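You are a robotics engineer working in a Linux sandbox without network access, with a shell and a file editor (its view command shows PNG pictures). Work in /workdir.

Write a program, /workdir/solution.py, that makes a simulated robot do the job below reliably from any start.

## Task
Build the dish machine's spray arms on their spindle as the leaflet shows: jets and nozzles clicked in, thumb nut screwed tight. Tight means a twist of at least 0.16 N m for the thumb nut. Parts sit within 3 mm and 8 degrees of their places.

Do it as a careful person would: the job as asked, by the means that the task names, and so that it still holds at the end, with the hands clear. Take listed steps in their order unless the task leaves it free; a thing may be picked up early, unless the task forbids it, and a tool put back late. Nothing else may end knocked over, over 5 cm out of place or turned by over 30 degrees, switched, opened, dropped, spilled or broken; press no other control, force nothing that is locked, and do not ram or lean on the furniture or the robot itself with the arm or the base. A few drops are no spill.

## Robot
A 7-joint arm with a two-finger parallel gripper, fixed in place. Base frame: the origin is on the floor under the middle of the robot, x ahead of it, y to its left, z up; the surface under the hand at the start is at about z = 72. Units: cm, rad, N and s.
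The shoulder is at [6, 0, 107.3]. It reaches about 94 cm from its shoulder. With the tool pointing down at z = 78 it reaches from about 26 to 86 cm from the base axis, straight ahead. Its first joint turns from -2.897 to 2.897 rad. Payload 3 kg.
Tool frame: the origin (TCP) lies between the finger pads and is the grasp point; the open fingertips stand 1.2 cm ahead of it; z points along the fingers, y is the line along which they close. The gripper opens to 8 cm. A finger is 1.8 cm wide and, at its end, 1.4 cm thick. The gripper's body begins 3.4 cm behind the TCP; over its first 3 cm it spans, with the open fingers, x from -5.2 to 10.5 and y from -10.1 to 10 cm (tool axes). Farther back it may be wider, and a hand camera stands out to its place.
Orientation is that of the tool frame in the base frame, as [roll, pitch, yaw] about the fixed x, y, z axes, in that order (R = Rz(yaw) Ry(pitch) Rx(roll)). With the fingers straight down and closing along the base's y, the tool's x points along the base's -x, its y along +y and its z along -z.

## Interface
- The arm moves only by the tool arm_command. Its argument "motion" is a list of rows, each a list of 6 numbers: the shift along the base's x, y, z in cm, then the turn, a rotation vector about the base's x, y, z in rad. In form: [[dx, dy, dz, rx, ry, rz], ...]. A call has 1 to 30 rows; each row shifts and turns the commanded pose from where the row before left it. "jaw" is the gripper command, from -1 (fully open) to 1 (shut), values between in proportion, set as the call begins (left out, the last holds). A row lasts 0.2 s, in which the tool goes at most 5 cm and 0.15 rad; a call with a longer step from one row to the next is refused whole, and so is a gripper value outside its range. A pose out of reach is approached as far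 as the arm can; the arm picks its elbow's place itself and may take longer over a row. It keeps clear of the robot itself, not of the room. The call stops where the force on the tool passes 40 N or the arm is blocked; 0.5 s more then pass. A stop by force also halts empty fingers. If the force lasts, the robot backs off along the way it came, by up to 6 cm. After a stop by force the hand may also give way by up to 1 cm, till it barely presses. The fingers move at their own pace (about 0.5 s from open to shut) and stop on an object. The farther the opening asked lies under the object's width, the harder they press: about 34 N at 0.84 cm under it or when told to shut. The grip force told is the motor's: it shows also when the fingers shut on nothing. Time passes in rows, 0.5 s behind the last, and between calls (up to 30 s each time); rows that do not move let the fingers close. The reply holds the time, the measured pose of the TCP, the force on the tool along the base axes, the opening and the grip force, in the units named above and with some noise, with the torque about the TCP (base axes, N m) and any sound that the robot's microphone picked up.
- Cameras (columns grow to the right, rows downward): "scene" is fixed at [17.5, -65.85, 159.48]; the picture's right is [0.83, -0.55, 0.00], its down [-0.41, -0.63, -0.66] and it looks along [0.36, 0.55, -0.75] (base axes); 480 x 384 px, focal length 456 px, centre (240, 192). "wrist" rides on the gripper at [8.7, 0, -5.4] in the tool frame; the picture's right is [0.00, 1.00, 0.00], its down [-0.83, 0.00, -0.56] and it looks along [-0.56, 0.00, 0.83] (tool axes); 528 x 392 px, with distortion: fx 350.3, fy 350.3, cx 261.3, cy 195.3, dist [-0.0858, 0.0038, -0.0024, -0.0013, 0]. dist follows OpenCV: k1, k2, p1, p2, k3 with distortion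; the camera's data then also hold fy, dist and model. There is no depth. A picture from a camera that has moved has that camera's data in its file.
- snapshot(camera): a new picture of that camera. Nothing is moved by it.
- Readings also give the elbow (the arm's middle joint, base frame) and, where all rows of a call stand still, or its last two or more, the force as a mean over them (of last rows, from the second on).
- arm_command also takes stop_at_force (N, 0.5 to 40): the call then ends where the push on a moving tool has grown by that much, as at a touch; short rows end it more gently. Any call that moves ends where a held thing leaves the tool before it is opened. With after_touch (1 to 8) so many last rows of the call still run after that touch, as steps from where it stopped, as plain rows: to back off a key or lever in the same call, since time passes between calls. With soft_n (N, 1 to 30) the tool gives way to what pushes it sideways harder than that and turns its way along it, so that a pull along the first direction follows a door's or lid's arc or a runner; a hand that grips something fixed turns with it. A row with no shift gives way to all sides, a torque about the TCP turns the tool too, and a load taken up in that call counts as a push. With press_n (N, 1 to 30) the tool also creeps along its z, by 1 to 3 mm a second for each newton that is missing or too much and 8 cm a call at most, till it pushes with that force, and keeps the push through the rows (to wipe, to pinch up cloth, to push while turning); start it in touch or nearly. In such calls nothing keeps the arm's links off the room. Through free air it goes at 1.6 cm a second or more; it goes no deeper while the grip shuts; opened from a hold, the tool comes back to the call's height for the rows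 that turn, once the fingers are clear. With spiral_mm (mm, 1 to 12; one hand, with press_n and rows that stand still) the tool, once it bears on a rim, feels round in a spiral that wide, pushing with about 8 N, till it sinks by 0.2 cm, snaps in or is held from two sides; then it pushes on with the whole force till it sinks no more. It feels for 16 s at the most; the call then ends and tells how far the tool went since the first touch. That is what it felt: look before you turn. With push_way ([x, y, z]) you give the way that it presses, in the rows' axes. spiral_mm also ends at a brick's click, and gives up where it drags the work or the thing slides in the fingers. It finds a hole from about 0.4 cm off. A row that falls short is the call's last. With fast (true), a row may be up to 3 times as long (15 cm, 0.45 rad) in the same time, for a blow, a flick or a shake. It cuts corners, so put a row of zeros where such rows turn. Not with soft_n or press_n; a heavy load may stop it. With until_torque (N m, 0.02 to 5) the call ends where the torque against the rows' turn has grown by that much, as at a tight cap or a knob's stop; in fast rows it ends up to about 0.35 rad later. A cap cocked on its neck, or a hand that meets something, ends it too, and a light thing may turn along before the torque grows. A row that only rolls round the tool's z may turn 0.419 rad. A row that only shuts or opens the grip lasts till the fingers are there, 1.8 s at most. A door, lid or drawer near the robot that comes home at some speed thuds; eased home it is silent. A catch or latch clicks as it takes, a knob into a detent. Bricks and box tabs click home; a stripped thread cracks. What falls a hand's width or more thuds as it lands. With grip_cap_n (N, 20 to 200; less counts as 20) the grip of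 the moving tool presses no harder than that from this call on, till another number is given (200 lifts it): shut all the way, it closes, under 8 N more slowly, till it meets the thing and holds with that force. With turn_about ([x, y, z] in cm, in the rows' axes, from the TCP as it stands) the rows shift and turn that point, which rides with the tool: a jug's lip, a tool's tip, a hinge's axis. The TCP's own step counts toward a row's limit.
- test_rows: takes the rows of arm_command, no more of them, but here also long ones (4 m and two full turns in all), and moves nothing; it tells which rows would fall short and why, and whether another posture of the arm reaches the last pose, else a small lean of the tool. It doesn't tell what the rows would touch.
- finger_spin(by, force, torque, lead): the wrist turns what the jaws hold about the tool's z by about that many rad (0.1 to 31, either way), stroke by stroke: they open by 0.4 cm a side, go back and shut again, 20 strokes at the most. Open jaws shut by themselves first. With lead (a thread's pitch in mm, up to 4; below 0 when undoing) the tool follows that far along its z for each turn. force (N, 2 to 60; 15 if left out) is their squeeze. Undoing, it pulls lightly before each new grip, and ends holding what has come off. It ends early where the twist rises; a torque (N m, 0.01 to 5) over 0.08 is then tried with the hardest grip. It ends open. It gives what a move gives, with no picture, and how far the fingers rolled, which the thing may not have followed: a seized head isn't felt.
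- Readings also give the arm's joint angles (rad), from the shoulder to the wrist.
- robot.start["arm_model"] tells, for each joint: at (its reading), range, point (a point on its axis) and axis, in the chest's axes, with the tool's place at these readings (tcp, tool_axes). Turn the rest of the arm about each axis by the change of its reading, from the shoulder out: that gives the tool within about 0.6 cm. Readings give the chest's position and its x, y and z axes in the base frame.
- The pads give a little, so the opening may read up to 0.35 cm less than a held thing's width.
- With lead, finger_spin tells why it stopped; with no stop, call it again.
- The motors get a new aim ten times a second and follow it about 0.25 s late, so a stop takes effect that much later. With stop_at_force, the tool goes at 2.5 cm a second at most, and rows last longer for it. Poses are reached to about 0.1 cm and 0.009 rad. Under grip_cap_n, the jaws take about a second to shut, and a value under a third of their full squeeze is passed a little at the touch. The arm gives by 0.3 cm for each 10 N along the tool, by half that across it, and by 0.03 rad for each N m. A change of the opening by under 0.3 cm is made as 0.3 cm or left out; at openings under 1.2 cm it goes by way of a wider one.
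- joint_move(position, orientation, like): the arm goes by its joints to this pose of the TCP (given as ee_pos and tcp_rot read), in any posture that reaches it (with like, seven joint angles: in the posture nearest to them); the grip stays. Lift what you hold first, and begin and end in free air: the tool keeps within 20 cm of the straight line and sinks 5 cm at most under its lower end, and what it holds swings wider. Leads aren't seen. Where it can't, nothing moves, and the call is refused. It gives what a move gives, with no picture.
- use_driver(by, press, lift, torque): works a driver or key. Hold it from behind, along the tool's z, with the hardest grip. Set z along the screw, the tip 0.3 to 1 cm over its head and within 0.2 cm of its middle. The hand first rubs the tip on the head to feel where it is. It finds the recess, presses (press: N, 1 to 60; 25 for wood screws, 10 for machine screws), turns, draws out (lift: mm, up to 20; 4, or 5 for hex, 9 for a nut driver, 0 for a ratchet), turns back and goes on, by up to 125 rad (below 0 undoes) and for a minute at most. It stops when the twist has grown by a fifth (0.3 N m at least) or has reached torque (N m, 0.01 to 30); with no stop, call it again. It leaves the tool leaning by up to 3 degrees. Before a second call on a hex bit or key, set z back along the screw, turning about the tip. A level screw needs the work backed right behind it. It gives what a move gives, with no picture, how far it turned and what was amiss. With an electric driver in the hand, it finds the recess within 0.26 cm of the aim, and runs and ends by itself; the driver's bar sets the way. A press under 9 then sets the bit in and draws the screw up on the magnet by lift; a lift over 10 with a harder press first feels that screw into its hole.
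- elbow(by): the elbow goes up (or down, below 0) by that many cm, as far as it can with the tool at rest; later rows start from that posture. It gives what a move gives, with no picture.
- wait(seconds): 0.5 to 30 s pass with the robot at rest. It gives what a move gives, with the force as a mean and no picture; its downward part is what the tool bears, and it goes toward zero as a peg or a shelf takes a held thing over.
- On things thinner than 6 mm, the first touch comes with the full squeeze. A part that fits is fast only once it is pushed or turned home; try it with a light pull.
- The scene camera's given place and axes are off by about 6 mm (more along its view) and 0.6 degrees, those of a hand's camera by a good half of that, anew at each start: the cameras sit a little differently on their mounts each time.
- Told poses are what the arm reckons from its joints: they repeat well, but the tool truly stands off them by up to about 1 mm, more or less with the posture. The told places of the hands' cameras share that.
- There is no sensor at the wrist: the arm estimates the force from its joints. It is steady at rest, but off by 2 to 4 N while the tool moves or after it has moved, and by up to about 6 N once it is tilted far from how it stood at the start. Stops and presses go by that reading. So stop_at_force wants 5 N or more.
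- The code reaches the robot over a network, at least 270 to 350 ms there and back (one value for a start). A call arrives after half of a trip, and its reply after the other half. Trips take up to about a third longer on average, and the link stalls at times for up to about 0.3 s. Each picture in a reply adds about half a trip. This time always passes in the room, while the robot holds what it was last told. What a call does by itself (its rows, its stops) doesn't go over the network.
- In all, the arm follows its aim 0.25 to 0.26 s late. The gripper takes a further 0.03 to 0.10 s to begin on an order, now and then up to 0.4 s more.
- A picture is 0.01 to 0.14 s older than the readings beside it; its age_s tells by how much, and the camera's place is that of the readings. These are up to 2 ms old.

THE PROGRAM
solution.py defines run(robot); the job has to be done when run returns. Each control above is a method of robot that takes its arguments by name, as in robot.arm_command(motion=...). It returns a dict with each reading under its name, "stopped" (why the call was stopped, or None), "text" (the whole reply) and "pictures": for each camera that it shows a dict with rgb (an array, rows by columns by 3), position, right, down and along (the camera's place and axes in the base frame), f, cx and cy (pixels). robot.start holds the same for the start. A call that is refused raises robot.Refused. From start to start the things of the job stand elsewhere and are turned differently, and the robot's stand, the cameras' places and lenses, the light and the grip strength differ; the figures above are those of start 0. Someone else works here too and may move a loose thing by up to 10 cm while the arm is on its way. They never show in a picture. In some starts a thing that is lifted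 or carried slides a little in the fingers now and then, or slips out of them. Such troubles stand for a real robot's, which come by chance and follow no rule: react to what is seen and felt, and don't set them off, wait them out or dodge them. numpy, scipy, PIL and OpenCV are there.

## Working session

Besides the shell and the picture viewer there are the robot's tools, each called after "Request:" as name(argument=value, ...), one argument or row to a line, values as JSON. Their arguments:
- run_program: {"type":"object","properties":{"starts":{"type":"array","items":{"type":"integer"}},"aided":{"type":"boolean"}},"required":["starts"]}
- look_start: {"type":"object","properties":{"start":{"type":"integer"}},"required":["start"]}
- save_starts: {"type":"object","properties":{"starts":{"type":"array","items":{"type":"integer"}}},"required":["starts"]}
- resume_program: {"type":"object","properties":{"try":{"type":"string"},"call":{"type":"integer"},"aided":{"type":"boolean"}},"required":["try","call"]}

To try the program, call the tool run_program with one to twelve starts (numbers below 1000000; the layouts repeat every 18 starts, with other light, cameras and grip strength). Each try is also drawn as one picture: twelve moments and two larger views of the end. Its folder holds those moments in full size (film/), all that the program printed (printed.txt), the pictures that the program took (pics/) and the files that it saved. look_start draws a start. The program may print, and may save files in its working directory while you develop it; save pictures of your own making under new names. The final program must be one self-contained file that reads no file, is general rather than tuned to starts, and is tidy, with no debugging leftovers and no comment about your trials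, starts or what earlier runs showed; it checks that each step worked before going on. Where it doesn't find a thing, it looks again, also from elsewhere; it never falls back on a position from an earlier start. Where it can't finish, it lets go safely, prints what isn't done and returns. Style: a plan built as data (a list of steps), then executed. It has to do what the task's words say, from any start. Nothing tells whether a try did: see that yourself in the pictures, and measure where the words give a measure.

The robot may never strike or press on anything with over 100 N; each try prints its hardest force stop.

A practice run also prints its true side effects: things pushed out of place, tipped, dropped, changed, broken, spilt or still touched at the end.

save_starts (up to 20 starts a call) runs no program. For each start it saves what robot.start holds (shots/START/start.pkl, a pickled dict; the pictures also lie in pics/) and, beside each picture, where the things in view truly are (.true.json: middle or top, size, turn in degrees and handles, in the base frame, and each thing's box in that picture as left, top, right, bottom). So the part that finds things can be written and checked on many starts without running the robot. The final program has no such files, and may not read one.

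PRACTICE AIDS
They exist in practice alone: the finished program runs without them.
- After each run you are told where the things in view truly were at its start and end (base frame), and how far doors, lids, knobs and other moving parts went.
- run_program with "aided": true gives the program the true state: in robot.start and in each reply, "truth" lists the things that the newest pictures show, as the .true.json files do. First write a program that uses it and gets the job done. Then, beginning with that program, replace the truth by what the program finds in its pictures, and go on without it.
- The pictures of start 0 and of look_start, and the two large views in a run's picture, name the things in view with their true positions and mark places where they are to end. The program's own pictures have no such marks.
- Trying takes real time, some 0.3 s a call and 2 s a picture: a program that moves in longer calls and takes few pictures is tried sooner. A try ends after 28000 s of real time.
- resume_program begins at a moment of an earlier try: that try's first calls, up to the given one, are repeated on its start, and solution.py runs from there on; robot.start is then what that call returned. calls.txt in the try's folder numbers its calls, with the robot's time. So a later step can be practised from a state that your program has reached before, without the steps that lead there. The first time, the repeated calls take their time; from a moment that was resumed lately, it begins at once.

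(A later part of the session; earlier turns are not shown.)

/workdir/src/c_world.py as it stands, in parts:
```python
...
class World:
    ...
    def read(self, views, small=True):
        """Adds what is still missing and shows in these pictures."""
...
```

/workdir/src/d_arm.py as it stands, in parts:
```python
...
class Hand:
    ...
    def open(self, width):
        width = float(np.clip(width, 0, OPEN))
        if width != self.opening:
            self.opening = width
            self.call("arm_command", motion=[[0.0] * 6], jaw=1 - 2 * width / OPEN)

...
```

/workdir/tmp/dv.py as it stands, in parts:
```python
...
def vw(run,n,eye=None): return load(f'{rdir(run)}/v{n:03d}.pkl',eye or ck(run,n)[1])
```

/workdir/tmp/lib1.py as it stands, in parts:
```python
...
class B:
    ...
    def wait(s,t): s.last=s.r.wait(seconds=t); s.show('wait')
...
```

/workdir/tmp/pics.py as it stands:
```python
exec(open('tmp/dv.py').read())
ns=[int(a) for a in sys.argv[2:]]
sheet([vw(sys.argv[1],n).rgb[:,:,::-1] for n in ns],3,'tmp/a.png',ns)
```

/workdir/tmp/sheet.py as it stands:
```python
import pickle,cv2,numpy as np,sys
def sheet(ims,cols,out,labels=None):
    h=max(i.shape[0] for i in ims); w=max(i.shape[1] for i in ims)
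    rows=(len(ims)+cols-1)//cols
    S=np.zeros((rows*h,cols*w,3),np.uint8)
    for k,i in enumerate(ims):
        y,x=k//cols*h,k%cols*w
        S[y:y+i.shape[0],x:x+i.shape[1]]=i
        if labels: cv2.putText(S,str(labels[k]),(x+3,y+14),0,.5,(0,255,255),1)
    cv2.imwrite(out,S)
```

```bash
cd /workdir && cat src/e_plan.py
```

```text
# ---------------------------------------------------------------- planning

PAD_MIDDLE, PAD_HALF = np.array([0, 0, 0.3]), 0.9
PAD_CORNERS = np.array([(-0.9, 0, 1.2), (0.9, 0, 1.2)])
SIDEWAYS = -75 * DEG
USUAL_HOLD = pose((-1.15, 0, 0.8), hand_axes(0, SIDEWAYS).T)
ROUND = np.arange(0, 360, 7.5) * DEG
TIPPING = 4 * DEG


@dataclass
class Grip:
    """A part between the pads: the hand's pose that takes it, and the part's pose in the tool."""
    part: Thing
    tool: np.ndarray
    hold: np.ndarray
    width: float
    cost: float = 0.0
    opening: float = OPEN


def hand_pitch(hold):
    """The pitch that the hand has while a part held like this stands upright."""
    return math.atan2(-hold[0, 2], -hold[2, 2])


def upended(shape, T):
    """The same pose of a part that has two like faces, with the other face as its top."""
    return T @ pose(2 * shape.middle, spin(X * math.pi))


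def closings(part, to_fit):
    """The lines along which the fingers may close on a part: (direction, width, points of contact, floor, cost).

    The square ones come first. The others hold less well and only serve to move the part.
    """
    shape, axes = part.shape, part.at[:3, :3]
    band = apply(part.at, np.outer(np.linspace(*shape.band, 9), Z))
    if shape.sockets:
        ways = [axes @ level((side + turn) * DEG) for side in (90, -90) for turn in (0, 14, -14, 27, -27)]
    else:
        first = unit(np.cross(axes[:, 2], Z if abs(axes[2, 2]) < 0.999 else X))
        ways = [spin(axes[:, 2] * turn * DEG) @ first for turn in range(0, 360, 15)]
    found = [(way, shape.width, band, TABLE + 0.1, 0) for way in ways if abs(way[2]) < 0.55]
    if to_fit:
        return found
    if shape.sockets:
        crown = apply(part.at, np.outer(np.linspace(shape.seat + 0.35, shape.high[2], 3), Z))
        return found + [(axes @ level((end + turn) * DEG), shape.width, crown, part.at[2, 3] + shape.seat + 0.02, 2)
                        for end in (0, 180) for turn in (0, 20, -20, 40, -40)]
    skin = apply(part.at, shape.skin)
    for way in (level(bearing(axes[:, 2]) + turn * DEG) for turn in range(0, 360, 15)):
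        spread, slant = skin @ way, abs(way @ axes[:, 2])
        ends = [skin[abs(spread - end) < 0.05].mean(0) for end in (spread.min(), spread.max())]
        if slant > 0.2:
            found.append((way, np.ptp(spread), np.mean(ends, 0)[None], TABLE + 0.1, 1.5 if slant > 0.99 else 4))
    return found


def grips(part, to_fit):
    """The grips on a part that the table allows; with to_fit, only those it can be fitted with."""
    shape, found = part.shape, []
    offsets = np.stack(np.meshgrid(np.arange(-14, 15) * 0.07, [0], np.arange(3, 22) * 0.06), -1).reshape(-1, 3)
    for (way, width, contacts, floor, extra), pitch in itertools.product(closings(part, to_fit),
                                                                         np.arange(-45, 41, 5) * DEG):
        ahead = spin(-way * pitch) @ unit(way * way[2] - Z)
        axes, middle = np.c_[np.cross(way, ahead), way, ahead], contacts.mean(0)
        at = upended(shape, part.at) if shape.two_faced and (axes.T @ part.at[:3, 2]) @ (1, 0, -1) < 0 else part.at
        inset = PAD_HALF - abs(offsets[:, None] + (contacts - middle) @ axes - PAD_MIDDLE).max(-1)
        bite = ramp(inset, 0, 0.5).mean(1)
        height = middle[2] - offsets @ axes[2]
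        lowest = height + (PAD_CORNERS @ axes[2]).min() - (width / 2 + 2.0) * abs(way[2])
        cost = np.where((bite > 0.13) & (lowest > floor), 2.5 * (1 - bite), np.inf)
        cost += extra + 0.3 * abs(offsets[:, 0]) + 3 * abs(way[2]) + 0.5 * pitch ** 2
        if to_fit:
            cost += fitting_cost(shape, pose(axes=axes.T) @ shifted(at, -middle), offsets)
        while np.isfinite(cost).any():
            best = cost.argmin()
            tool = pose(middle - axes @ offsets[best], axes)
            found.append(Grip(part, tool, inv(tool) @ at, width, cost[best]))
            cost[height < height[best] + 0.2] = np.inf
    return found


def fitting_cost(shape, local, offsets=np.zeros((1, 3)), lenient=0.0):
    """How ill a hold suits the fitting of a part, for each offset of the part in the pads."""
    pitch, up = hand_pitch(local), local[:3, 2]
    proud = (PAD_MIDDLE - local[:3, 3] - offsets) @ up - PAD_HALF * abs(up).sum() + lenient
    off = max(0, abs(pitch) - lenient / 2)
    if shape in (JET, NOZZLE):
        cost = 3 * min(abs(pitch - SIDEWAYS) - lenient / 2, off)
        return np.where((proud > 0.1) & (cost < 0.7), cost, np.inf)
    if shape is NUT:
        centred = abs(local[0, 3] + offsets[:, 0]) < 0.04 + lenient
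        return np.where((proud > 0) & centred & (off < 4 * DEG), 8 * off, np.inf)
    if shape.sockets:
        return np.where((proud > 0.3 - 4 * lenient) & (off < 31 * DEG), off + 2 * abs(local[1, 0]), np.inf)
    cost = min(abs(pitch - SIDEWAYS) + 0.3, off) if -92 * DEG - lenient < pitch < 31 * DEG + lenient else np.inf
    return np.where(proud > -0.08 - lenient, cost, np.inf)


def aligned(tool, hold, seat):
    """The tool's pose changed just enough to stand a held part on a seat."""
    part = tool @ hold
    hinge = np.cross(part[:3, 2], seat[:3, 2])
    turn = unit(hinge) * math.atan2(norm(hinge), part[:3, 2] @ seat[:3, 2])
    return nudged(tool, np.r_[seat[:3, 3] - part[:3, 3], turn], part[:3, 3])


def hovering(tool, up=1.9):
    """The hand's pose drawn back from a socket so far that the camera sees the socket over the fingers."""
    return shifted(tool, up * Z - (2.4 + 1.2 * up) * unit(tool[:3, 2] * (1, 1, 0)))


def mouth(arm, reach):
    """The pose of a socket's mouth, leaning as it does when the push tips the arm on the spindle."""
    return arm.at @ pose((reach, 0, arm.shape.seat), spin(Y * math.copysign(TIPPING, reach)))


def laying(shape, hold):
    """How to lay a held part on the table so that it is easy to fit next: (cost, hand's pose at heading 0)."""
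    if shape in (JET, NOZZLE):
        rests = [(90, 12, 0)]
    elif shape is NUT:
        rests = [(0, 25, 0), (90, 9, 4), (180, 10, 9)]
    else:
        rests = [(0, 25, 0), (180, 25, 0), (90, 9, 2)] if shape.two_faced else [(0, 8, 0)]
    pitches = np.arange(-60, 41, 2) * DEG
    ups = np.c_[-np.sin(pitches), 0 * pitches, -np.cos(pitches)]
    part_low = (apply(hold, shape.skin) @ ups.T).min(0)
    hand_low = np.minimum((PAD_CORNERS @ ups.T).min(0) - 0.08, (BODY_CORNERS @ ups.T).min(0) - 0.25)
    fall, tilts = np.maximum(part_low - hand_low, 0), np.arccos(np.clip(ups @ hold[:3, 2], -1, 1)) / DEG
    cost = np.min([np.where(abs(tilts - tilt) < off, extra + abs(tilts - tilt) / off * 1.5, 14 + abs(tilts - tilt) / 30)
                   for tilt, off, extra in rests], 0) + 3 * fall + 10 * (fall > 0.5) + 0.3 * pitches ** 2
    best = cost.argmin()
    return cost[best], pose(Z * (TABLE + 0.04 + fall[best] - part_low[best]), hand_axes(0, pitches[best]))


class Planner:
    """Picks poses for the hand that the arm reaches and that keep clear of things."""

    def __init__(self, hand, world):
        self.hand, self.world = hand, world

    def obstacles(self, *without, extra=()):
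        return Obstacles(self.world.things + list(extra), without)

    def best(self, tools, costs, check, enough=6):
        """The cheapest of the poses, as (cost, index); check(index) adds to the cost, or is None if ruled out."""
        if not len(tools):
            return None
        joints, strain = self.hand.chain.postures(tools, self.hand.joints)
        costs = np.array(costs) + 0.5 * strain + 0.08 * norm(joints - self.hand.joints, axis=1)
        found = []
        for index in np.argsort(costs)[:np.isfinite(costs).sum()]:
            if len(found) >= enough or (found and costs[index] > min(found)[0]):
                break
            extra = check(index)
            if extra is not None:
                found.append((costs[index] + extra, index))
        return min(found, default=None)

    @staticmethod
    def crowding(obstacles, tool, gap, lifts=(0, 2, 5, 10), spare=0.12):
        """A cost for little room round the hand at a pose and above it; None for too little."""
        body, fingers = 99, 99
        for lift in lifts:
            body = min(body, obstacles.body(shifted(tool, Z * lift)))
            fingers = min(fingers, obstacles.fingers(shifted(tool, Z * lift), gap, with_table=False))
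            if body < 0.2 or fingers < spare:
                return None
        return 1.2 * ramp(body, 1.2, 0.2) + ramp(fingers, 0.5, 0.1)

    def grip(self, part, to_fit, extra=(), without=(), near=None):
        """The best grip on a part, to fit it with or else to lay it elsewhere; None if there is none."""
        obstacles, itself = self.obstacles(part, *without, extra=extra), self.obstacles(*without)
        overhead = Obstacles([thing for thing in self.world.things + list(extra)
                              if thing.fitted or thing.kind == "leaflet"], without)
        if any(overhead.load(part.shape, shifted(part.at, Z * lift)) < 0.1 for lift in np.arange(2.5, 12)):
            return None
        options = grips(part, to_fit)
        for grip in options:
            grip.cost += 0 if to_fit else laying(part.shape, grip.hold)[0]
            grip.cost += 0 if near is None else 2 * norm(turn_between(near, grip.tool))
        options.sort(key=lambda grip: grip.cost)

        def check(grip):
            for play, cost in ((1.5, 0), (0.7, 0.6)):
                crowding = self.crowding(obstacles, grip.tool, grip.width + play)
                if crowding is not None and itself.body(grip.tool) > 0.2:
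                    grip.opening = grip.width + play
                    return crowding + cost
            return None
        for first in range(0, len(options), 600):
            some = options[first:first + 600]
            found = self.best([grip.tool for grip in some], [grip.cost for grip in some],
                              lambda index: check(some[index]), 12)
            if found:
                return some[found[1]]
        return None

    def threading(self, held, seat, spins=ROUND):
        """The best pose of the hand that holds a part at a seat on the spindle; None if there is none."""
        obstacles = self.obstacles(held.part)
        tools = [seat @ pose(axes=spin(Z * turn)) @ inv(held.hold) for turn in spins]

        def check(index):
            if obstacles.load(held.part.shape, shifted(tools[index] @ held.hold, 1.5 * Z)) < 0:
                return None
            return self.crowding(obstacles, tools[index], held.width + 0.8, (0, 2, 5), -0.5)
        found = self.best(tools, np.zeros(len(tools)), check, 48)
        return found and tools[found[1]]

    def plugging(self, held, arm, reach, extra=(), spins=ROUND):
        """The best pose of the hand that holds a part in a socket, as (cost, pose); None if there is none."""
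        obstacles = self.obstacles(held.part, extra=extra)
        below = self.obstacles(held.part, arm, *self.world.riders(arm), extra=[ghost for ghost in extra if ghost is not arm])
        tools = [mouth(arm, reach) @ pose(axes=spin(Z * turn)) @ inv(held.hold) for turn in spins]

        def check(index):
            tool, gap = tools[index], held.width + 0.8
            sunk = shifted(tool, -Z * TIPPING * abs(reach))
            if below.body(sunk) < 0.15 or below.fingers(sunk, gap) < 0.1:
                return None
            if obstacles.hand(hovering(tool), gap, (NOZZLE, held.hold)) < 0.25:
                return None
            return self.crowding(obstacles, shifted(tool, 0.3 * Z), gap, (0, 2, 5), -0.3)
        found = self.best(tools, np.zeros(len(tools)), check, 48)
        return found and (found[0], tools[found[1]])

    def reaches(self, arm, reach, extra=()):
        """What it costs to fill a socket with a part that is held as usual."""
        found = self.plugging(Grip(None, None, USUAL_HOLD, JET.width), arm, reach, extra, ROUND[::2])
        return found[0] if found else np.inf

    def working_arms(self):
        """The two arms as they will stand on the spindle, turned so that all their sockets are in reach."""
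        axis, options = self.world.one("spindle").at[:3, 3], []
        for slant in (45, -45, 30, -30, 60, -60):
            heading = bearing(axis) + slant * DEG
            arms = [Thing(kind, pose(axis + Z * height, spin(Z * (heading + turn))), fitted=True)
                    for kind, height, turn in (("wash arm", 4.5, 0), ("rinse arm", 9.1, math.pi / 2))]
            options.append((sum(min(10, self.reaches(arm, reach, arms[:count + 1]))
                                for count, arm in enumerate(arms) for reach in arm.shape.sockets), arms))
        return min(options, key=lambda option: option[0])[1]

    def spot(self, held, extra, choosy=True):
        """A pose of the hand that lays a held part on a bare place; if choosy, one from where it is easy to fit."""
        part, shape, hold = held.part, held.part.shape, held.hold
        laid, obstacles, spots = laying(shape, hold)[1], self.obstacles(part), self.world.bare[::3]
        room = obstacles.tree.query(np.c_[spots, np.full(len(spots), TABLE + 0.5)])[0] - min(shape.reach, 4)
        out = norm(spots, axis=1)
        costs = (0.04 * norm(spots - self.hand.aim[:2, 3], axis=1) + 0.06 * abs(out - 58) + 2 * ramp(out, 48, 38)
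                 + 3 * ramp(room, 8, 2) + 3 * ramp(norm(spots - self.world.one("spindle").at[:2, 3], axis=1), 29, 18))
        tried = []
        for spot in spots[room > 2][np.argsort(costs[room > 2])]:
            if len(tried) > 50:
                break
            if not self.world.on_table(spot, 9) or any(norm(spot - other) < 4 for other in tried):
                continue
            tried.append(spot)
            tools = [pose((*spot, 0), spin(Z * heading)) @ laid for heading in np.arange(0, 360, 30) * DEG]

            def check(index):
                tool = tools[index]
                later = at_rest(shape, tool @ hold)
                ends = apply(later, np.array([shape.low, shape.high]))
                if (obstacles.tree.query(apply(later, shape.skin[::2]))[0].min() < (2 if part.small else 3.5)
                        or not all(self.world.on_table(end, 4) for end in ends)):
                    return None
                crowding = self.crowding(obstacles, tool, held.width + 1.2, (0, 4))
                return None if crowding is None or (choosy and not self._can_go_on(part, later, extra)) else crowding
            found = self.best(tools, [(tool @ hold)[:2, 2] @ unit(spot) for tool in tools], check, 1)
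            if found:
                return tools[found[1]]
        return None

    def _can_go_on(self, part, later, extra):
        with self.world.supposing([(part, later)]):
            return self.grip(part, part.shape is not NUT or tilt_of(later) < 0.1, extra) is not None

    def viewpoint(self, point, distance, earlier=()):
        """A pose of the hand from which the camera sees a point, from another side than the earlier pictures."""
        obstacles, tools, costs, rays = self.obstacles(), [], [], []
        used = [unit(point - view.camera[:3, 3]) for view in earlier]
        for heading, pitch in itertools.product(np.arange(0, 360, 30) * DEG, np.arange(-30, 31, 10) * DEG):
            axes = hand_axes(heading + bearing(point), pitch)
            ray = axes @ MOUNT[:3, :3] @ unit((0, -0.12, 1))
            rays.append(ray)
            tools.append(pose(point - ray * distance - axes @ MOUNT[:3, 3], axes))
            costs.append(2 * abs(math.acos(-ray[2]) - 0.5) + 0.25 * norm(turn_between(self.hand.aim, tools[-1]))
                         + 3 * sum(ramp(norm(ray - other), 0.7, 0) for other in used))

        def check(index):
            if obstacles.hand(tools[index], OPEN) < 1.5:
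                return None
            sight = point - np.outer(np.arange(3, distance), rays[index])
            return 3 * ramp(obstacles.tree.query(sight)[0].min(), 1.5, 0.5)
        found = self.best(tools, costs, check, 4)
        return found and tools[found[1]]

    def turning(self, arm, angle):
        """The poses of the hand that, astride a fitted arm, turn it by an angle; None if there are none."""
        obstacles, shape = self.obstacles(arm, *self.world.riders(arm)), arm.shape
        turns = np.linspace(0, angle, 2 + int(abs(angle) / (3 * DEG)))
        spots = (np.mean(np.abs(shape.sockets)), shape.high[0] - 1.4)
        ways = [[arm.at @ pose(axes=spin(Z * turn)) @ pose((end * reach, 0, 1.6), hand_axes(heading, pitch * DEG))
                 for turn in turns]
                for pitch in (0, -20, 20) for end in (1, -1) for reach in spots for heading in (0, math.pi)]

        def check(index):
            way = ways[index]
            if self.obstacles().body(way[0]) < 0.3:
                return None
            costs = [self.crowding(obstacles, tool, shape.bar + 1.6) for tool in way[::3] + way[-1:]]
            if None in costs:
                return None
            joints, strain = self.hand.chain.postures(way[:1], self.hand.joints)
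            for tool in way:
                joints, error = self.hand.chain.approach(tool[None], joints, 6, margin=0.08)
                if error[0] > 0.005 or joints[0, 3] < 0.6:
                    return None
            return max(costs)
        found = self.best([way[0] for way in ways], np.arange(len(ways)) // 8 * 0.3, check, 6)
        return found and ways[found[1]]
```

```bash
cd /workdir && grep -n "def finger_boxes" -A14 src/*.py | cut -d- -f3- ; grep -n "NOZZLE =\|JET =\|class SprayArm" -A6 src/a_shapes.py | head -70; grep -n "def follow_arms" -A42 src/c_world.py | cut -d- -f2-; grep -n "def fit_held" -A32 src/b_vision.py | cut -d- -f2-
```

```text
src/b_vision.py:25:def finger_boxes(gap):
    boxes = np.array(FINGER) + Y * gap / 2
    return np.concatenate([boxes, np.sort(boxes * (1, -1, 1), axis=1)])


def corners_of(boxes):
    picks = np.array(list(itertools.product((0, 1), repeat=3)))
    return boxes[:, picks, np.arange(3)]


def lookup(image, pixels):
    flat = pixels.astype("f4").reshape(-1, pixels.shape[-2], 2)
    values = cv2.remap(image, flat[..., 0], flat[..., 1], cv2.INTER_LINEAR, borderMode=cv2.BORDER_REPLICATE)
    return values.reshape(pixels.shape[:-1] + image.shape[2:])

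216:class SprayArm(Shape):
217-    """A bar along x with a hub and end caps. Its sockets are given by their reach along the bar."""
218-
219-    def __init__(self, half, bar, seat, hub, height, reaches, mouth):
220-        sockets, stops = [side * reach for reach in reaches for side in (1, -1)], (hub * 0.8, half, half + 0.8)
221-        super().__init__(Lathe([(hub, 0), (hub, height)], bore=0.65),
222-                         *[Block((min(ends), -bar / 2, 0), (max(ends), bar / 2, seat))
--
231:JET = Shape(Lathe([(0.39, -1.0), (0.52, -0.82), (0.52, 0), (1.025, 0), (1.03, 1.1), (0.6, 1.61)]),
232-            Mark.circle(0.275, 1.61 * Z), band=(0, 1.1), width=2.1)
233:NOZZLE = Shape(Lathe([(0.28, -0.79), (0.38, -0.63), (0.385, 0), (0.72, 0), (0.72, 1.12), (0.39, 1.52)], step=0.16),
234-               Mark.circle(0.135, 1.53 * Z), band=(0, 1.12), width=1.46)
235-BEARING, SPACER, WASHER = ring(1.8, 1.0), ring(1.4, 2.2), ring(1.5, 0.4)
236-NUT = Shape(Lathe([(0.92, 0), (0.92, 0.4), (1.68, 0.4), (1.68, 1.6)], bore=0.45), band=(0.4, 1.6), width=3.4)
237-WASH_ARM = SprayArm(15, 3.0, 1.8, 2.4, 2.4, (6.5, 12.5), 0.6)
238-RINSE_ARM = SprayArm(13, 2.0, 1.4, 1.8, 2.0, (5.5, 11.0), 0.46)
239-BOSS, SHOULDER, TIP = 3.5, 11.5, 12.7
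242:    def follow_arms(self, views, held=()):
        """Finds how the fitted arms, which spin freely, are turned now."""
        centre = self.one("spindle").at[:3, 3]
        views = [view.without(held) for view in views if view.frames(view.project(centre[None] + 7 * Z), -150)[0]]
        for arm in sorted(self.arms() if views else [], key=lambda thing: -thing.rest):
            above = [thing for thing in self.fitted() if thing.at[2, 3] > arm.at[2, 3] + 0.1]
            clear = [view.without(above) for view in views]

            def refined(at):
                at = fit(clear, arm.shape, at, [0.1, 0.1, 0.08, 0.004, 0.004, 0.1], [(0.5, False)] + FINE)
                return edge_score(clear, arm.shape, at), at

            def filled(at):
                return sum(paint_score(views, rider.shape, at @ inv(arm.at) @ rider.at, rider.colour)
                           for rider in self.riders(arm))
            heading = bearing(arm.at[:3, 0])
            turned = [pose((*centre[:2], arm.rest), spin(Z * (heading + turn * DEG))) for turn in range(-90, 90, 2)]
            arm.score, at = refined(turned[45])
            if arm.score < 0.5:
                turned.sort(key=lambda at: -edge_score(views, arm.shape, at))
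                arm.score, at = max([(arm.score + 0.08, at)] + [refined(at) for at in turned[:4]],
                                    key=lambda found: found[0])
            if norm(turn_between(arm.at, at)) > 20 * DEG and filled(at @ HALF_TURN) > filled(at) + 0.4:
                at = at @ HALF_TURN
            if arm.score > 0.35:
                self.place(arm, at)

    def identify(self, views, kind, seed, known=None):
        """The best pose of a small part near the seed, out of all the ways it may lie."""
        shape, colour, _ = KINDS[kind]
        views = nearest_views(views, seed)
        if not views:
            return None
        paint = None if kind == "nut" else colour
        rough = [(reach, bool(paint)) for reach, _ in ROUGH]
        floor = self.ground(seed[None, :2])[0]
        starts = [] if known is None else [known]
        for axes in guesses(shape):
            T = pose(seed - axes @ shape.middle, axes)
            starts.append(shifted(T, Z * (floor - underside(shape, T))))
        lift = 0.8 if len(views) > 1 else 0.1

        def best(poses, turn, passes, count):
275:def fit_held(view, shape, hold):
    """How a part lies between the pads, as (score, pose in the tool): as it did before, unless it clearly slid.

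    One picture tells little about depth, so the part is taken to slide along the fingers or across the line of sight.
    """
    pivot = apply(hold, Z * np.mean(shape.band))
    slide = Z if abs(hold[2, 2]) > 0.7 else unit(np.cross(pivot - view.eye.mount[:3, 3], -Y))
    axes = np.c_[np.cross(Y, slide), Y, slide]

    def refined(start, shift, turn, passes):
        def moved(x):
            return nudged(start, np.r_[axes @ x[:3], x[3:]], pivot)
        slack = [0.03, 0.02, shift, 0.01, turn, 0.1 if shape.sockets else 0.01]
        found = moved(adjust([(view, shape, lambda x: inv(view.eye.mount) @ moved(x))], slack, passes))
        return edge_score([view], shape, view.tool @ found), found
    kept = refined(hold, 0.08, 0.03, FINE)
    slid = max((refined(nudged(hold, np.r_[slide * shift, Y * turn], pivot), 0.3, 0.2, [(0.35, False)] + FINE)
                for shift in (0, 0.4, -0.4, 0.8) for turn in (0, 0.25, -0.25)), key=lambda found: found[0])
    return slid if slid[0] > kept[0] + 0.12 else kept


def pad_shape():
    rows = [(start + s * (end - start), unit(end - start), out)
            for edge in np.array(PAD_EDGES) for side in (1, -1)
            for start, end, out in [(edge + np.outer((1, 1, 0), Y * OPEN / 2)) * (1, side, 1)]
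            for s in np.linspace(0, 1, int(3 + 8 * norm(end - start)))]
    return Shape(Mark(rows), on_fingers=True)


PADS = pad_shape()


def calibrate(eye, views):
```

```bash
cd /workdir && sed -n 1,24p src/b_vision.py; sed -n 216,230p src/a_shapes.py; export OMP_NUM_THREADS=1; python tmp/pics.py 017_start26 347 349 351 396 398 269
```

```text
# ------------------------------------------------------------------ vision

MOUNT = pose((8.655, 0, -5.32), np.c_[Y, np.cross(unit((-0.562, 0, 0.827)), Y), unit((-0.562, 0, 0.827))])

# One finger in the tool frame, with y counted from the face of its pad.
FINGER = [((-0.9, 0, -0.58), (0.9, 1.45, 1.15)),
          ((-0.95, 0.75, -1.5), (0.95, 2.3, -0.58)),
          ((-1.05, 1.2, -3.4), (1.05, 2.75, -1.5))]
PAD_EDGES = [((0.88, 0.925, -0.4), (0.88, 0.92, 0.85), Y),
             ((0.5, 0.77, -0.6), (-0.7, 0.77, -0.6), Y),
             ((0.82, 0.3, 1.0), (0.82, 0.75, 1.01), Z),
             ((-0.88, 0.2, -0.54), (-0.88, 0.6, -0.55), -X)]

# Hue and least saturation in the plane of log(red / green) and log(blue / green).
PAINTS = {"red": (-4 * DEG, 0.4), "orange": (-54 * DEG, 0.42), "brass": (-74 * DEG, 0.3),
          "green": (-136 * DEG, 0.35), "blue": (135 * DEG, 0.42)}


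def ramp(values, start, end):
    return np.clip((values - start) / (end - start), 0, 1).astype("f4")


class SprayArm(Shape):
    """A bar along x with a hub and end caps. Its sockets are given by their reach along the bar."""

    def __init__(self, half, bar, seat, hub, height, reaches, mouth):
        sockets, stops = [side * reach for reach in reaches for side in (1, -1)], (hub * 0.8, half, half + 0.8)
        super().__init__(Lathe([(hub, 0), (hub, height)], bore=0.65),
                         *[Block((min(ends), -bar / 2, 0), (max(ends), bar / 2, seat))
                           for side in (1, -1) for ends in side * np.array([stops[:2], stops[1:]])],
                         *[Mark.circle(mouth, np.array([x, 0, seat])) for x in sockets],
                         band=(0, height), width=2 * hub)
        self.sockets, self.seat, self.bar = sockets, seat, bar
        self.socket = Shape(Mark.circle(mouth, 0 * Z), Mark([(x * X + side * bar / 2 * Y, X, side * Y)
                                                             for x in np.linspace(-1.5, 1.5, 6) for side in (1, -1)]))

Traceback (most recent call last):
  File "/workdir/tmp/pics.py", line 3, in <module>
    sheet([vw(sys.argv[1],n).rgb[:,:,::-1] for n in ns],3,'tmp/a.png',ns)
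           ~~^^^^^^^^^^^^^^^
  File "<string>", line 44, in vw
  File "<string>", line 8, in load
FileNotFoundError: [Errno 2] No such file or directory: '/workdir/runs/017_start26/v269.pkl'
```

View /workdir/tmp/a.png

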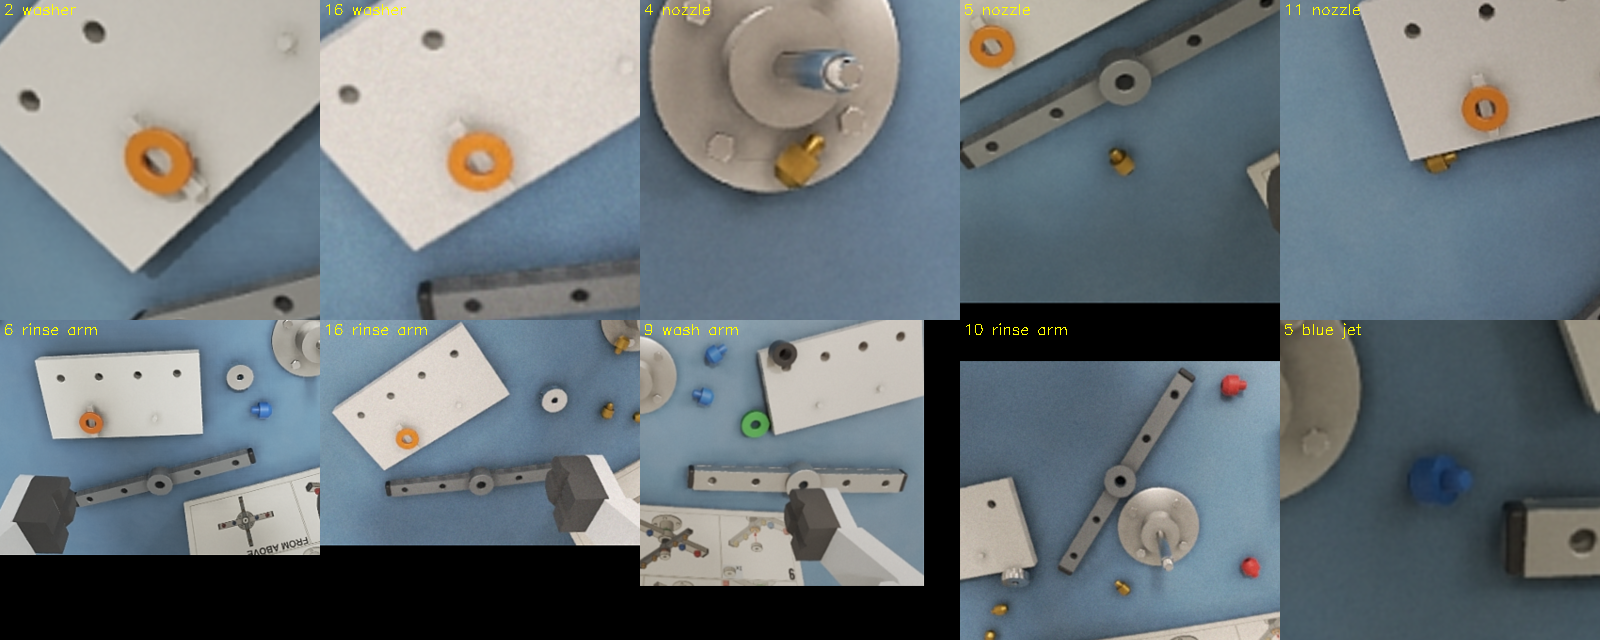

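```bash
cd /workdir && export OMP_NUM_THREADS=1; cat > tmp/crop.py <<'E'
exec(open('tmp/dv.py').read())
ns=[int(a) for a in sys.argv[2:]]
ims=[]
for n in ns:
    im=vw(sys.argv[1],n).rgb[:,:,::-1][110:350,140:380]
    ims.append(cv2.resize(np.ascontiguousarray(im),None,fx=1.7,fy=1.7,interpolation=cv2.INTER_CUBIC))
sheet(ims,4,'tmp/a.png',ns)
E
python tmp/crop.py 017_start26 267 292 347 349 351 396 398 272
```

```text
Traceback (most recent call last):
  File "/workdir/tmp/crop.py", line 5, in <module>
    im=vw(sys.argv[1],n).rgb[:,:,::-1][110:350,140:380]
       ~~^^^^^^^^^^^^^^^
  File "<string>", line 44, in vw
  File "<string>", line 8, in load
FileNotFoundError: [Errno 2] No such file or directory: '/workdir/runs/017_start26/v272.pkl'
```

View /workdir/tmp/a.png

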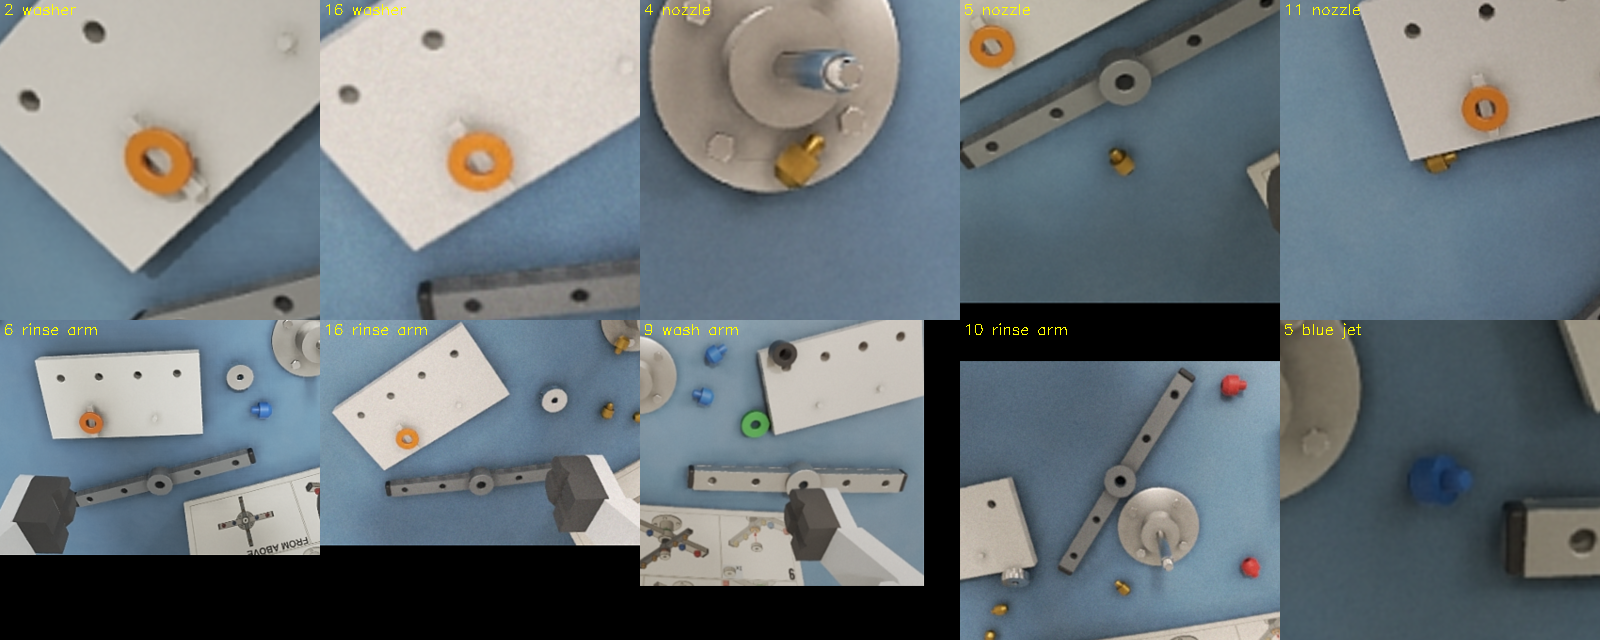

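```bash
cd /workdir && export OMP_NUM_THREADS=1; sed -i 's/^ns=.*/import os,glob\nif os.path.exists("tmp\/a.png"): os.remove("tmp\/a.png")\nhave=sorted(int(f[-7:-4]) for f in glob.glob(glob.glob("runs\/"+sys.argv[1]+"*")[0]+"\/v???.pkl"))\nns=[min(have,key=lambda h:abs(h-int(a))) for a in sys.argv[2:]]/' tmp/crop.py tmp/pics.py; python tmp/crop.py 017_start26 267 292 347 349 351 396 398 273 && echo ok
```

```text
ok
```

View /workdir/tmp/a.png

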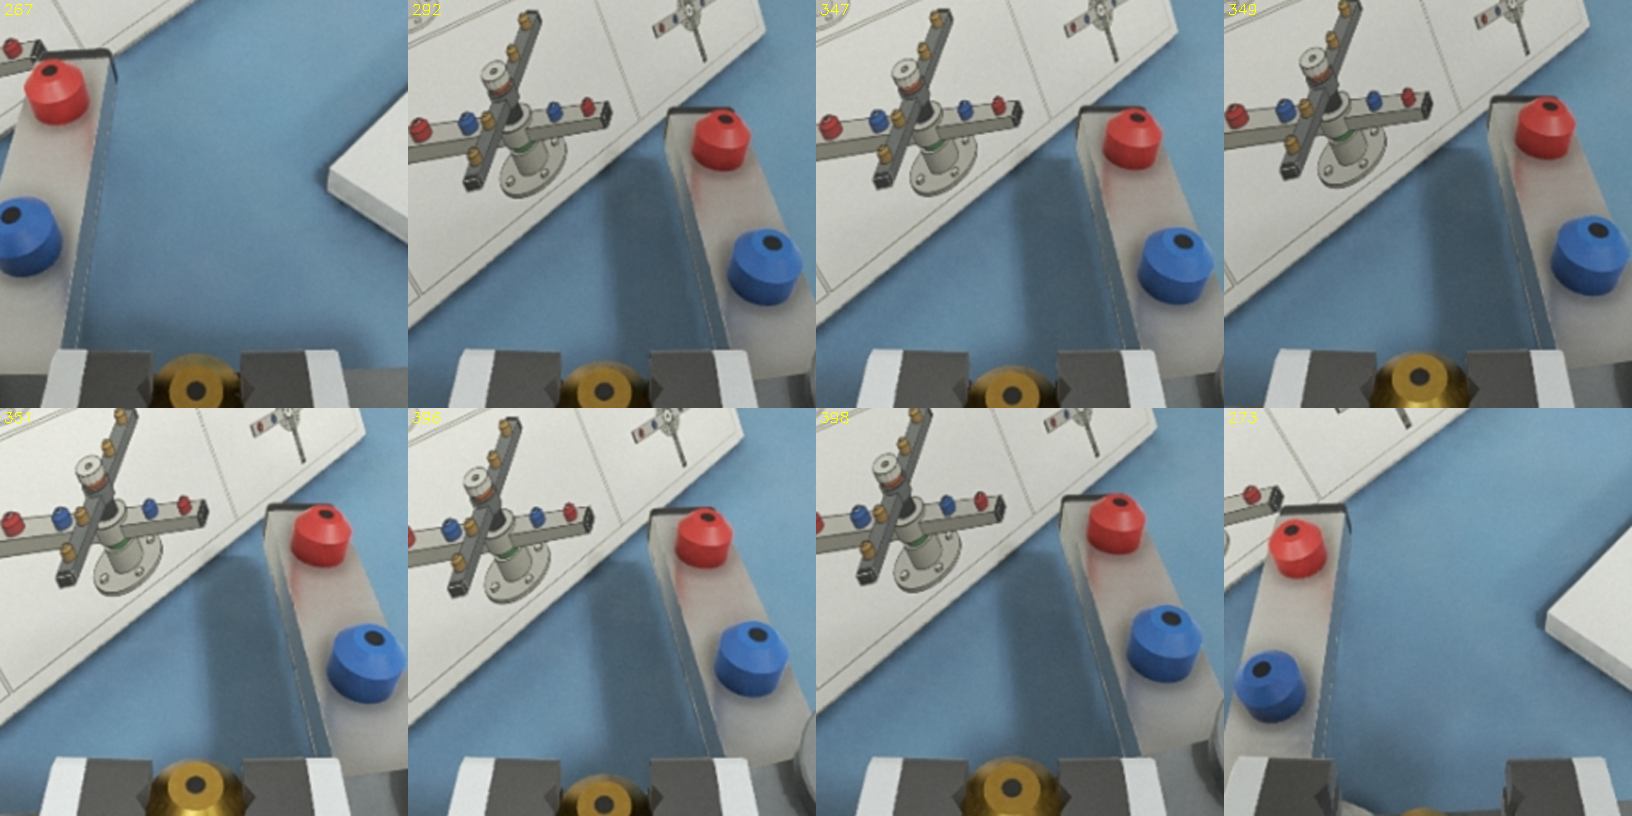

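```bash
cd /workdir
cat > tmp/raw.py <<'E'
import numpy as np
np.set_printoptions(suppress=True,precision=2,linewidth=200)
Z6=[0.0]*6
def show(tag,r):
    ex=[l[:260] for l in r['text'].split('\n') if not l.startswith(('time','ee_pos','tcp_rot','contact','moment','finger_gap','grasp_f','joint','elbow','chest','mean force','truth'))]
    print(tag,'t',r['time'],r['ee_pos'],'F',r['contact_force'],'gap',r['finger_gap'],r['grasp_force'],ex or '',file=LOG,flush=True)
    return r
def truth(robot,r):
    t=robot.snapshot(camera='wrist')['truth']; p=np.array(r['ee_pos'])
    n=min([x for x in t if 'nozzle' in x['name'] and 'rack' not in x['name']],key=lambda x:np.linalg.norm(p-x['centre']))
    a=[x for x in t if x['name']=='rinse arm']
    print('    nozzle',n['centre'],n['tilt'],'arm',a and (a[0]['centre'],a[0]['tilt'],a[0]['yaw']),file=LOG,flush=True)
def mv(robot,d,n,rest=2,**k):
    return robot.arm_command(motion=[[d[0]/n,d[1]/n,d[2]/n,0,0,0]]*n+[Z6]*rest,**k)
E
cp tmp/raw.py solution.py; cat >> solution.py <<'E'
def run(robot):
    global LOG; LOG=open('log.txt','w')
    r=show('start',robot.start); truth(robot,r)
    r=show('feel',mv(robot,(0,0,-1.6),16,0,stop_at_force=6)); truth(robot,r)
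    r=show('press8',robot.arm_command(motion=[Z6]*6,press_n=8,push_way=[0,0,-1])); truth(robot,r)
    r=show('spiral',robot.arm_command(motion=[Z6]*3,press_n=12,spiral_mm=3,push_way=[0,0,-1])); truth(robot,r)
    r=show('wait',robot.wait(seconds=1))
    r=show('press15',robot.arm_command(motion=[Z6]*8,press_n=15,push_way=[0,0,-1])); truth(robot,r)
    r=show('up',mv(robot,(0,0,0.6),6)); truth(robot,r)
    r=show('open',robot.arm_command(motion=[Z6],jaw=0.35)); truth(robot,r)
    r=show('up',mv(robot,(0,0,3.0),8)); truth(robot,r)
    r=show('shut',robot.arm_command(motion=[Z6],jaw=1))
    r=show('fw',mv(robot,(-0.63*.3,0.78*.3,0),2))
    for f in (10,16,22,30):
        r=show(f'push{f}',mv(robot,(0,0,-2.9),29,0,stop_at_force=f)); truth(robot,r)
        if 'snap' in r['text']: break
    r=show('up',mv(robot,(0,0,3.0),8)); truth(robot,r)
E
```

```text
(no output)
```

Request:
resume_program(
  try="017_start26",
  call=290,
  aided=true,
)

```text
start 26: the program ran to its end; ended at 702 s after 28 calls; force stops 0; side effects: none; picture: runs/018_start26/film.png
truly, at the start (base frame, cm): arm bearing middle [49.8, 19.1, 72.5], turned 116.0 degrees; wash arm middle [62.7, 5.8, 73.2], turned -170.0 degrees; arm spacer middle [71.7, 15.9, 73.1], turned -65.0 degrees; rinse arm middle [44.5, -27.8, 73.0], turned 64.0 degrees; thrust washer middle [65.3, -31.0, 74.8], turned -90.0 degrees; red jet middle [51.4, 36.7, 73.0], turned 42.0 degrees; blue jet middle [64.4, 38.8, 73.0], turned 125.0 degrees; blue jet middle [76.4, 20.6, 73.0], turned 175.0 degrees; red jet middle [54.1, -2.5, 73.0], turned 149.0 degrees; rinse nozzle middle [54.8, -7.7, 72.7], turned -125.0 degrees; rinse nozzle middle [70.7, -14.3, 72.7], turned 0.0 degrees; rinse nozzle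 middle [78.0, -21.4, 72.7], turned -86.0 degrees; rinse nozzle middle [72.7, -33.6, 72.7], turned 71.0 degrees; thumb nut middle [68.4, -39.9, 72.8], turned -30.0 degrees
truly, at the end (base frame, cm): wash arm middle [66.4, -1.0, 77.7], turned 134.0 degrees; rinse arm middle [66.5, -1.0, 82.1], turned -124.0 degrees; thrust washer middle [65.3, -31.0, 74.8], turned -90.0 degrees; red jet middle [75.2, -9.9, 78.6], turned -127.0 degrees; blue jet middle [71.0, -5.6, 78.6], turned -129.0 degrees; red jet middle [57.7, 8.0, 78.6], turned 149.0 degrees; rinse nozzle middle [63.5, 9.8, 72.8], turned -134.0 degrees; rinse nozzle middle [49.2, -41.1, 72.8], turned -120.0 degrees; rinse nozzle middle [38.5, -50.2, 72.8], turned -150.0 degrees; rinse nozzle middle [63.4, -5.5, 82.9], turned 142.0 degrees; thumb nut middle [68.4, -39.9, 72.8], turned -30.0 degrees; spray arm leaflet middle [91.4, -9.9, 85.3], turned -87.0 degrees; jet rack middle [62.5, 25.0, 73.2], turned -90.0 degrees; nozzle rack middle [62.5, -27.0, 73.3], turned -90.0 degrees
```

```bash
cd /workdir && cat runs/018_start26/log.txt; echo 'deadline: check run replies' >/dev/null
```

```text
start t 654.4 [70.08, 3.67, 84.63] F [-1.8, -3.0, -0.2] gap 1.37 29.8 
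    nozzle [70.4, 3.1, 83.8] 4 arm ([66.5, -1.0, 82.1], 0, -134.0)
feel t 657.6 [70.07, 3.58, 84.11] F [-2.1, -1.8, 0.8] gap 1.37 30.3 ["stopped in row 10: the force on the tool changed by as much as was asked; the commanded pose now lies on the row's line, as far along as the tool got"]
    nozzle [70.4, 3.0, 83.2] 4 arm ([66.5, -1.0, 82.2], 4, -134.0)
press8 t 660.1 [70.12, 3.53, 84.0] F [-5.8, -2.8, 8.7] gap 1.37 29.8 
    nozzle [70.4, 3.0, 83.2] 4 arm ([66.5, -1.0, 82.2], 4, -134.0)
spiral t 666.2 [70.04, 3.5, 83.87] F [-3.2, -1.2, -0.1] gap 1.37 30.2 ['the tool went since the first touch: [-0.07, -0.04, -0.15]', 'stopped in row 3: it sank and bears again, or is held from two sides; the commanded pose is now the measured one']
    nozzle [70.4, 3.0, 83.0] 2 arm ([66.5, -1.0, 82.2], 4, -134.0)
wait t 668.4 [70.04, 3.49, 83.87] F [-3.5, -1.5, -0.8] gap 1.37 30.2 
press15 t 670.8 [70.1, 3.45, 83.67] F [-3.6, -0.4, 14.5] gap 1.37 29.7 
    nozzle [70.4, 2.9, 82.9] 4 arm ([66.5, -1.0, 82.2], 4, -135.0)
up t 673.7 [70.03, 3.48, 83.68] F [0.5, -1.4, 1.4] gap 1.37 29.9 
    nozzle [70.4, 3.0, 83.0] 4 arm ([66.5, -1.0, 82.2], 4, -134.0)
open t 675.4 [70.02, 3.48, 83.67] F [-0.5, -1.2, 0.1] gap 2.58 0.1 
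    nozzle [70.4, 2.7, 83.3] 14 arm ([66.5, -1.0, 82.1], 0, -134.0)
up t 678.6 [70.07, 3.51, 86.68] F [-2.7, -1.7, 0.5] gap 2.58 0.1 
    nozzle [70.4, 2.7, 83.3] 14 arm ([66.5, -1.0, 82.1], 0, -134.0)
shut t 680.2 [70.06, 3.51, 86.67] F [-2.7, -1.6, 0.4] gap 0.0 23.1 
fw t 681.8 [69.88, 3.7, 86.72] F [-1.9, -1.6, -0.1] gap 0.0 23.4 
push10 t 686.9 [70.0, 3.74, 85.23] F [-2.4, 0.0, 0.5] gap 0.0 23.8 ["stopped in row 21: the force on the tool changed by as much as was asked; the commanded pose now lies on the row's line, as far along as the tool got"]
    nozzle [70.5, 2.8, 83.0] 15 arm ([66.5, -1.0, 82.2], 4, -134.0)
push16 t 689.6 [70.03, 3.75, 85.21] F [-2.3, -2.8, 6.3] gap 0.0 23.3 ["stopped in row 7: the force on the tool changed by as much as was asked; the commanded pose now lies on the row's line, as far along as the tool got"]
    nozzle [70.5, 2.8, 83.0] 16 arm ([66.5, -1.0, 82.2], 4, -133.0)
push22 t 693.6 [70.03, 3.75, 85.21] F [-1.0, -2.6, 6.6] gap 0.0 22.9 ["stopped in row 13: the force on the tool changed by as much as was asked; the commanded pose now lies on the row's line, as far along as the tool got"]
    nozzle [70.5, 2.9, 83.0] 17 arm ([66.5, -1.0, 82.2], 5, -133.0)
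push30 t 698.1 [70.33, 3.65, 85.2] F [0.3, -4.5, 8.0] gap 0.0 22.9 ["stopped in row 16: the force on the tool changed by as much as was asked; the commanded pose now lies on the row's line, as far along as the tool got"]
    nozzle [70.6, 2.9, 83.0] 30 arm ([66.5, -1.0, 82.2], 5, -131.0)
up t 701.4 [70.17, 3.74, 87.98] F [-2.1, 0.3, -0.6] gap 0.0 23.4 ['heard: thud']
    nozzle [63.4, -5.5, 82.9] 0 arm ([66.5, -1.0, 82.1], 0, -124.0)
```

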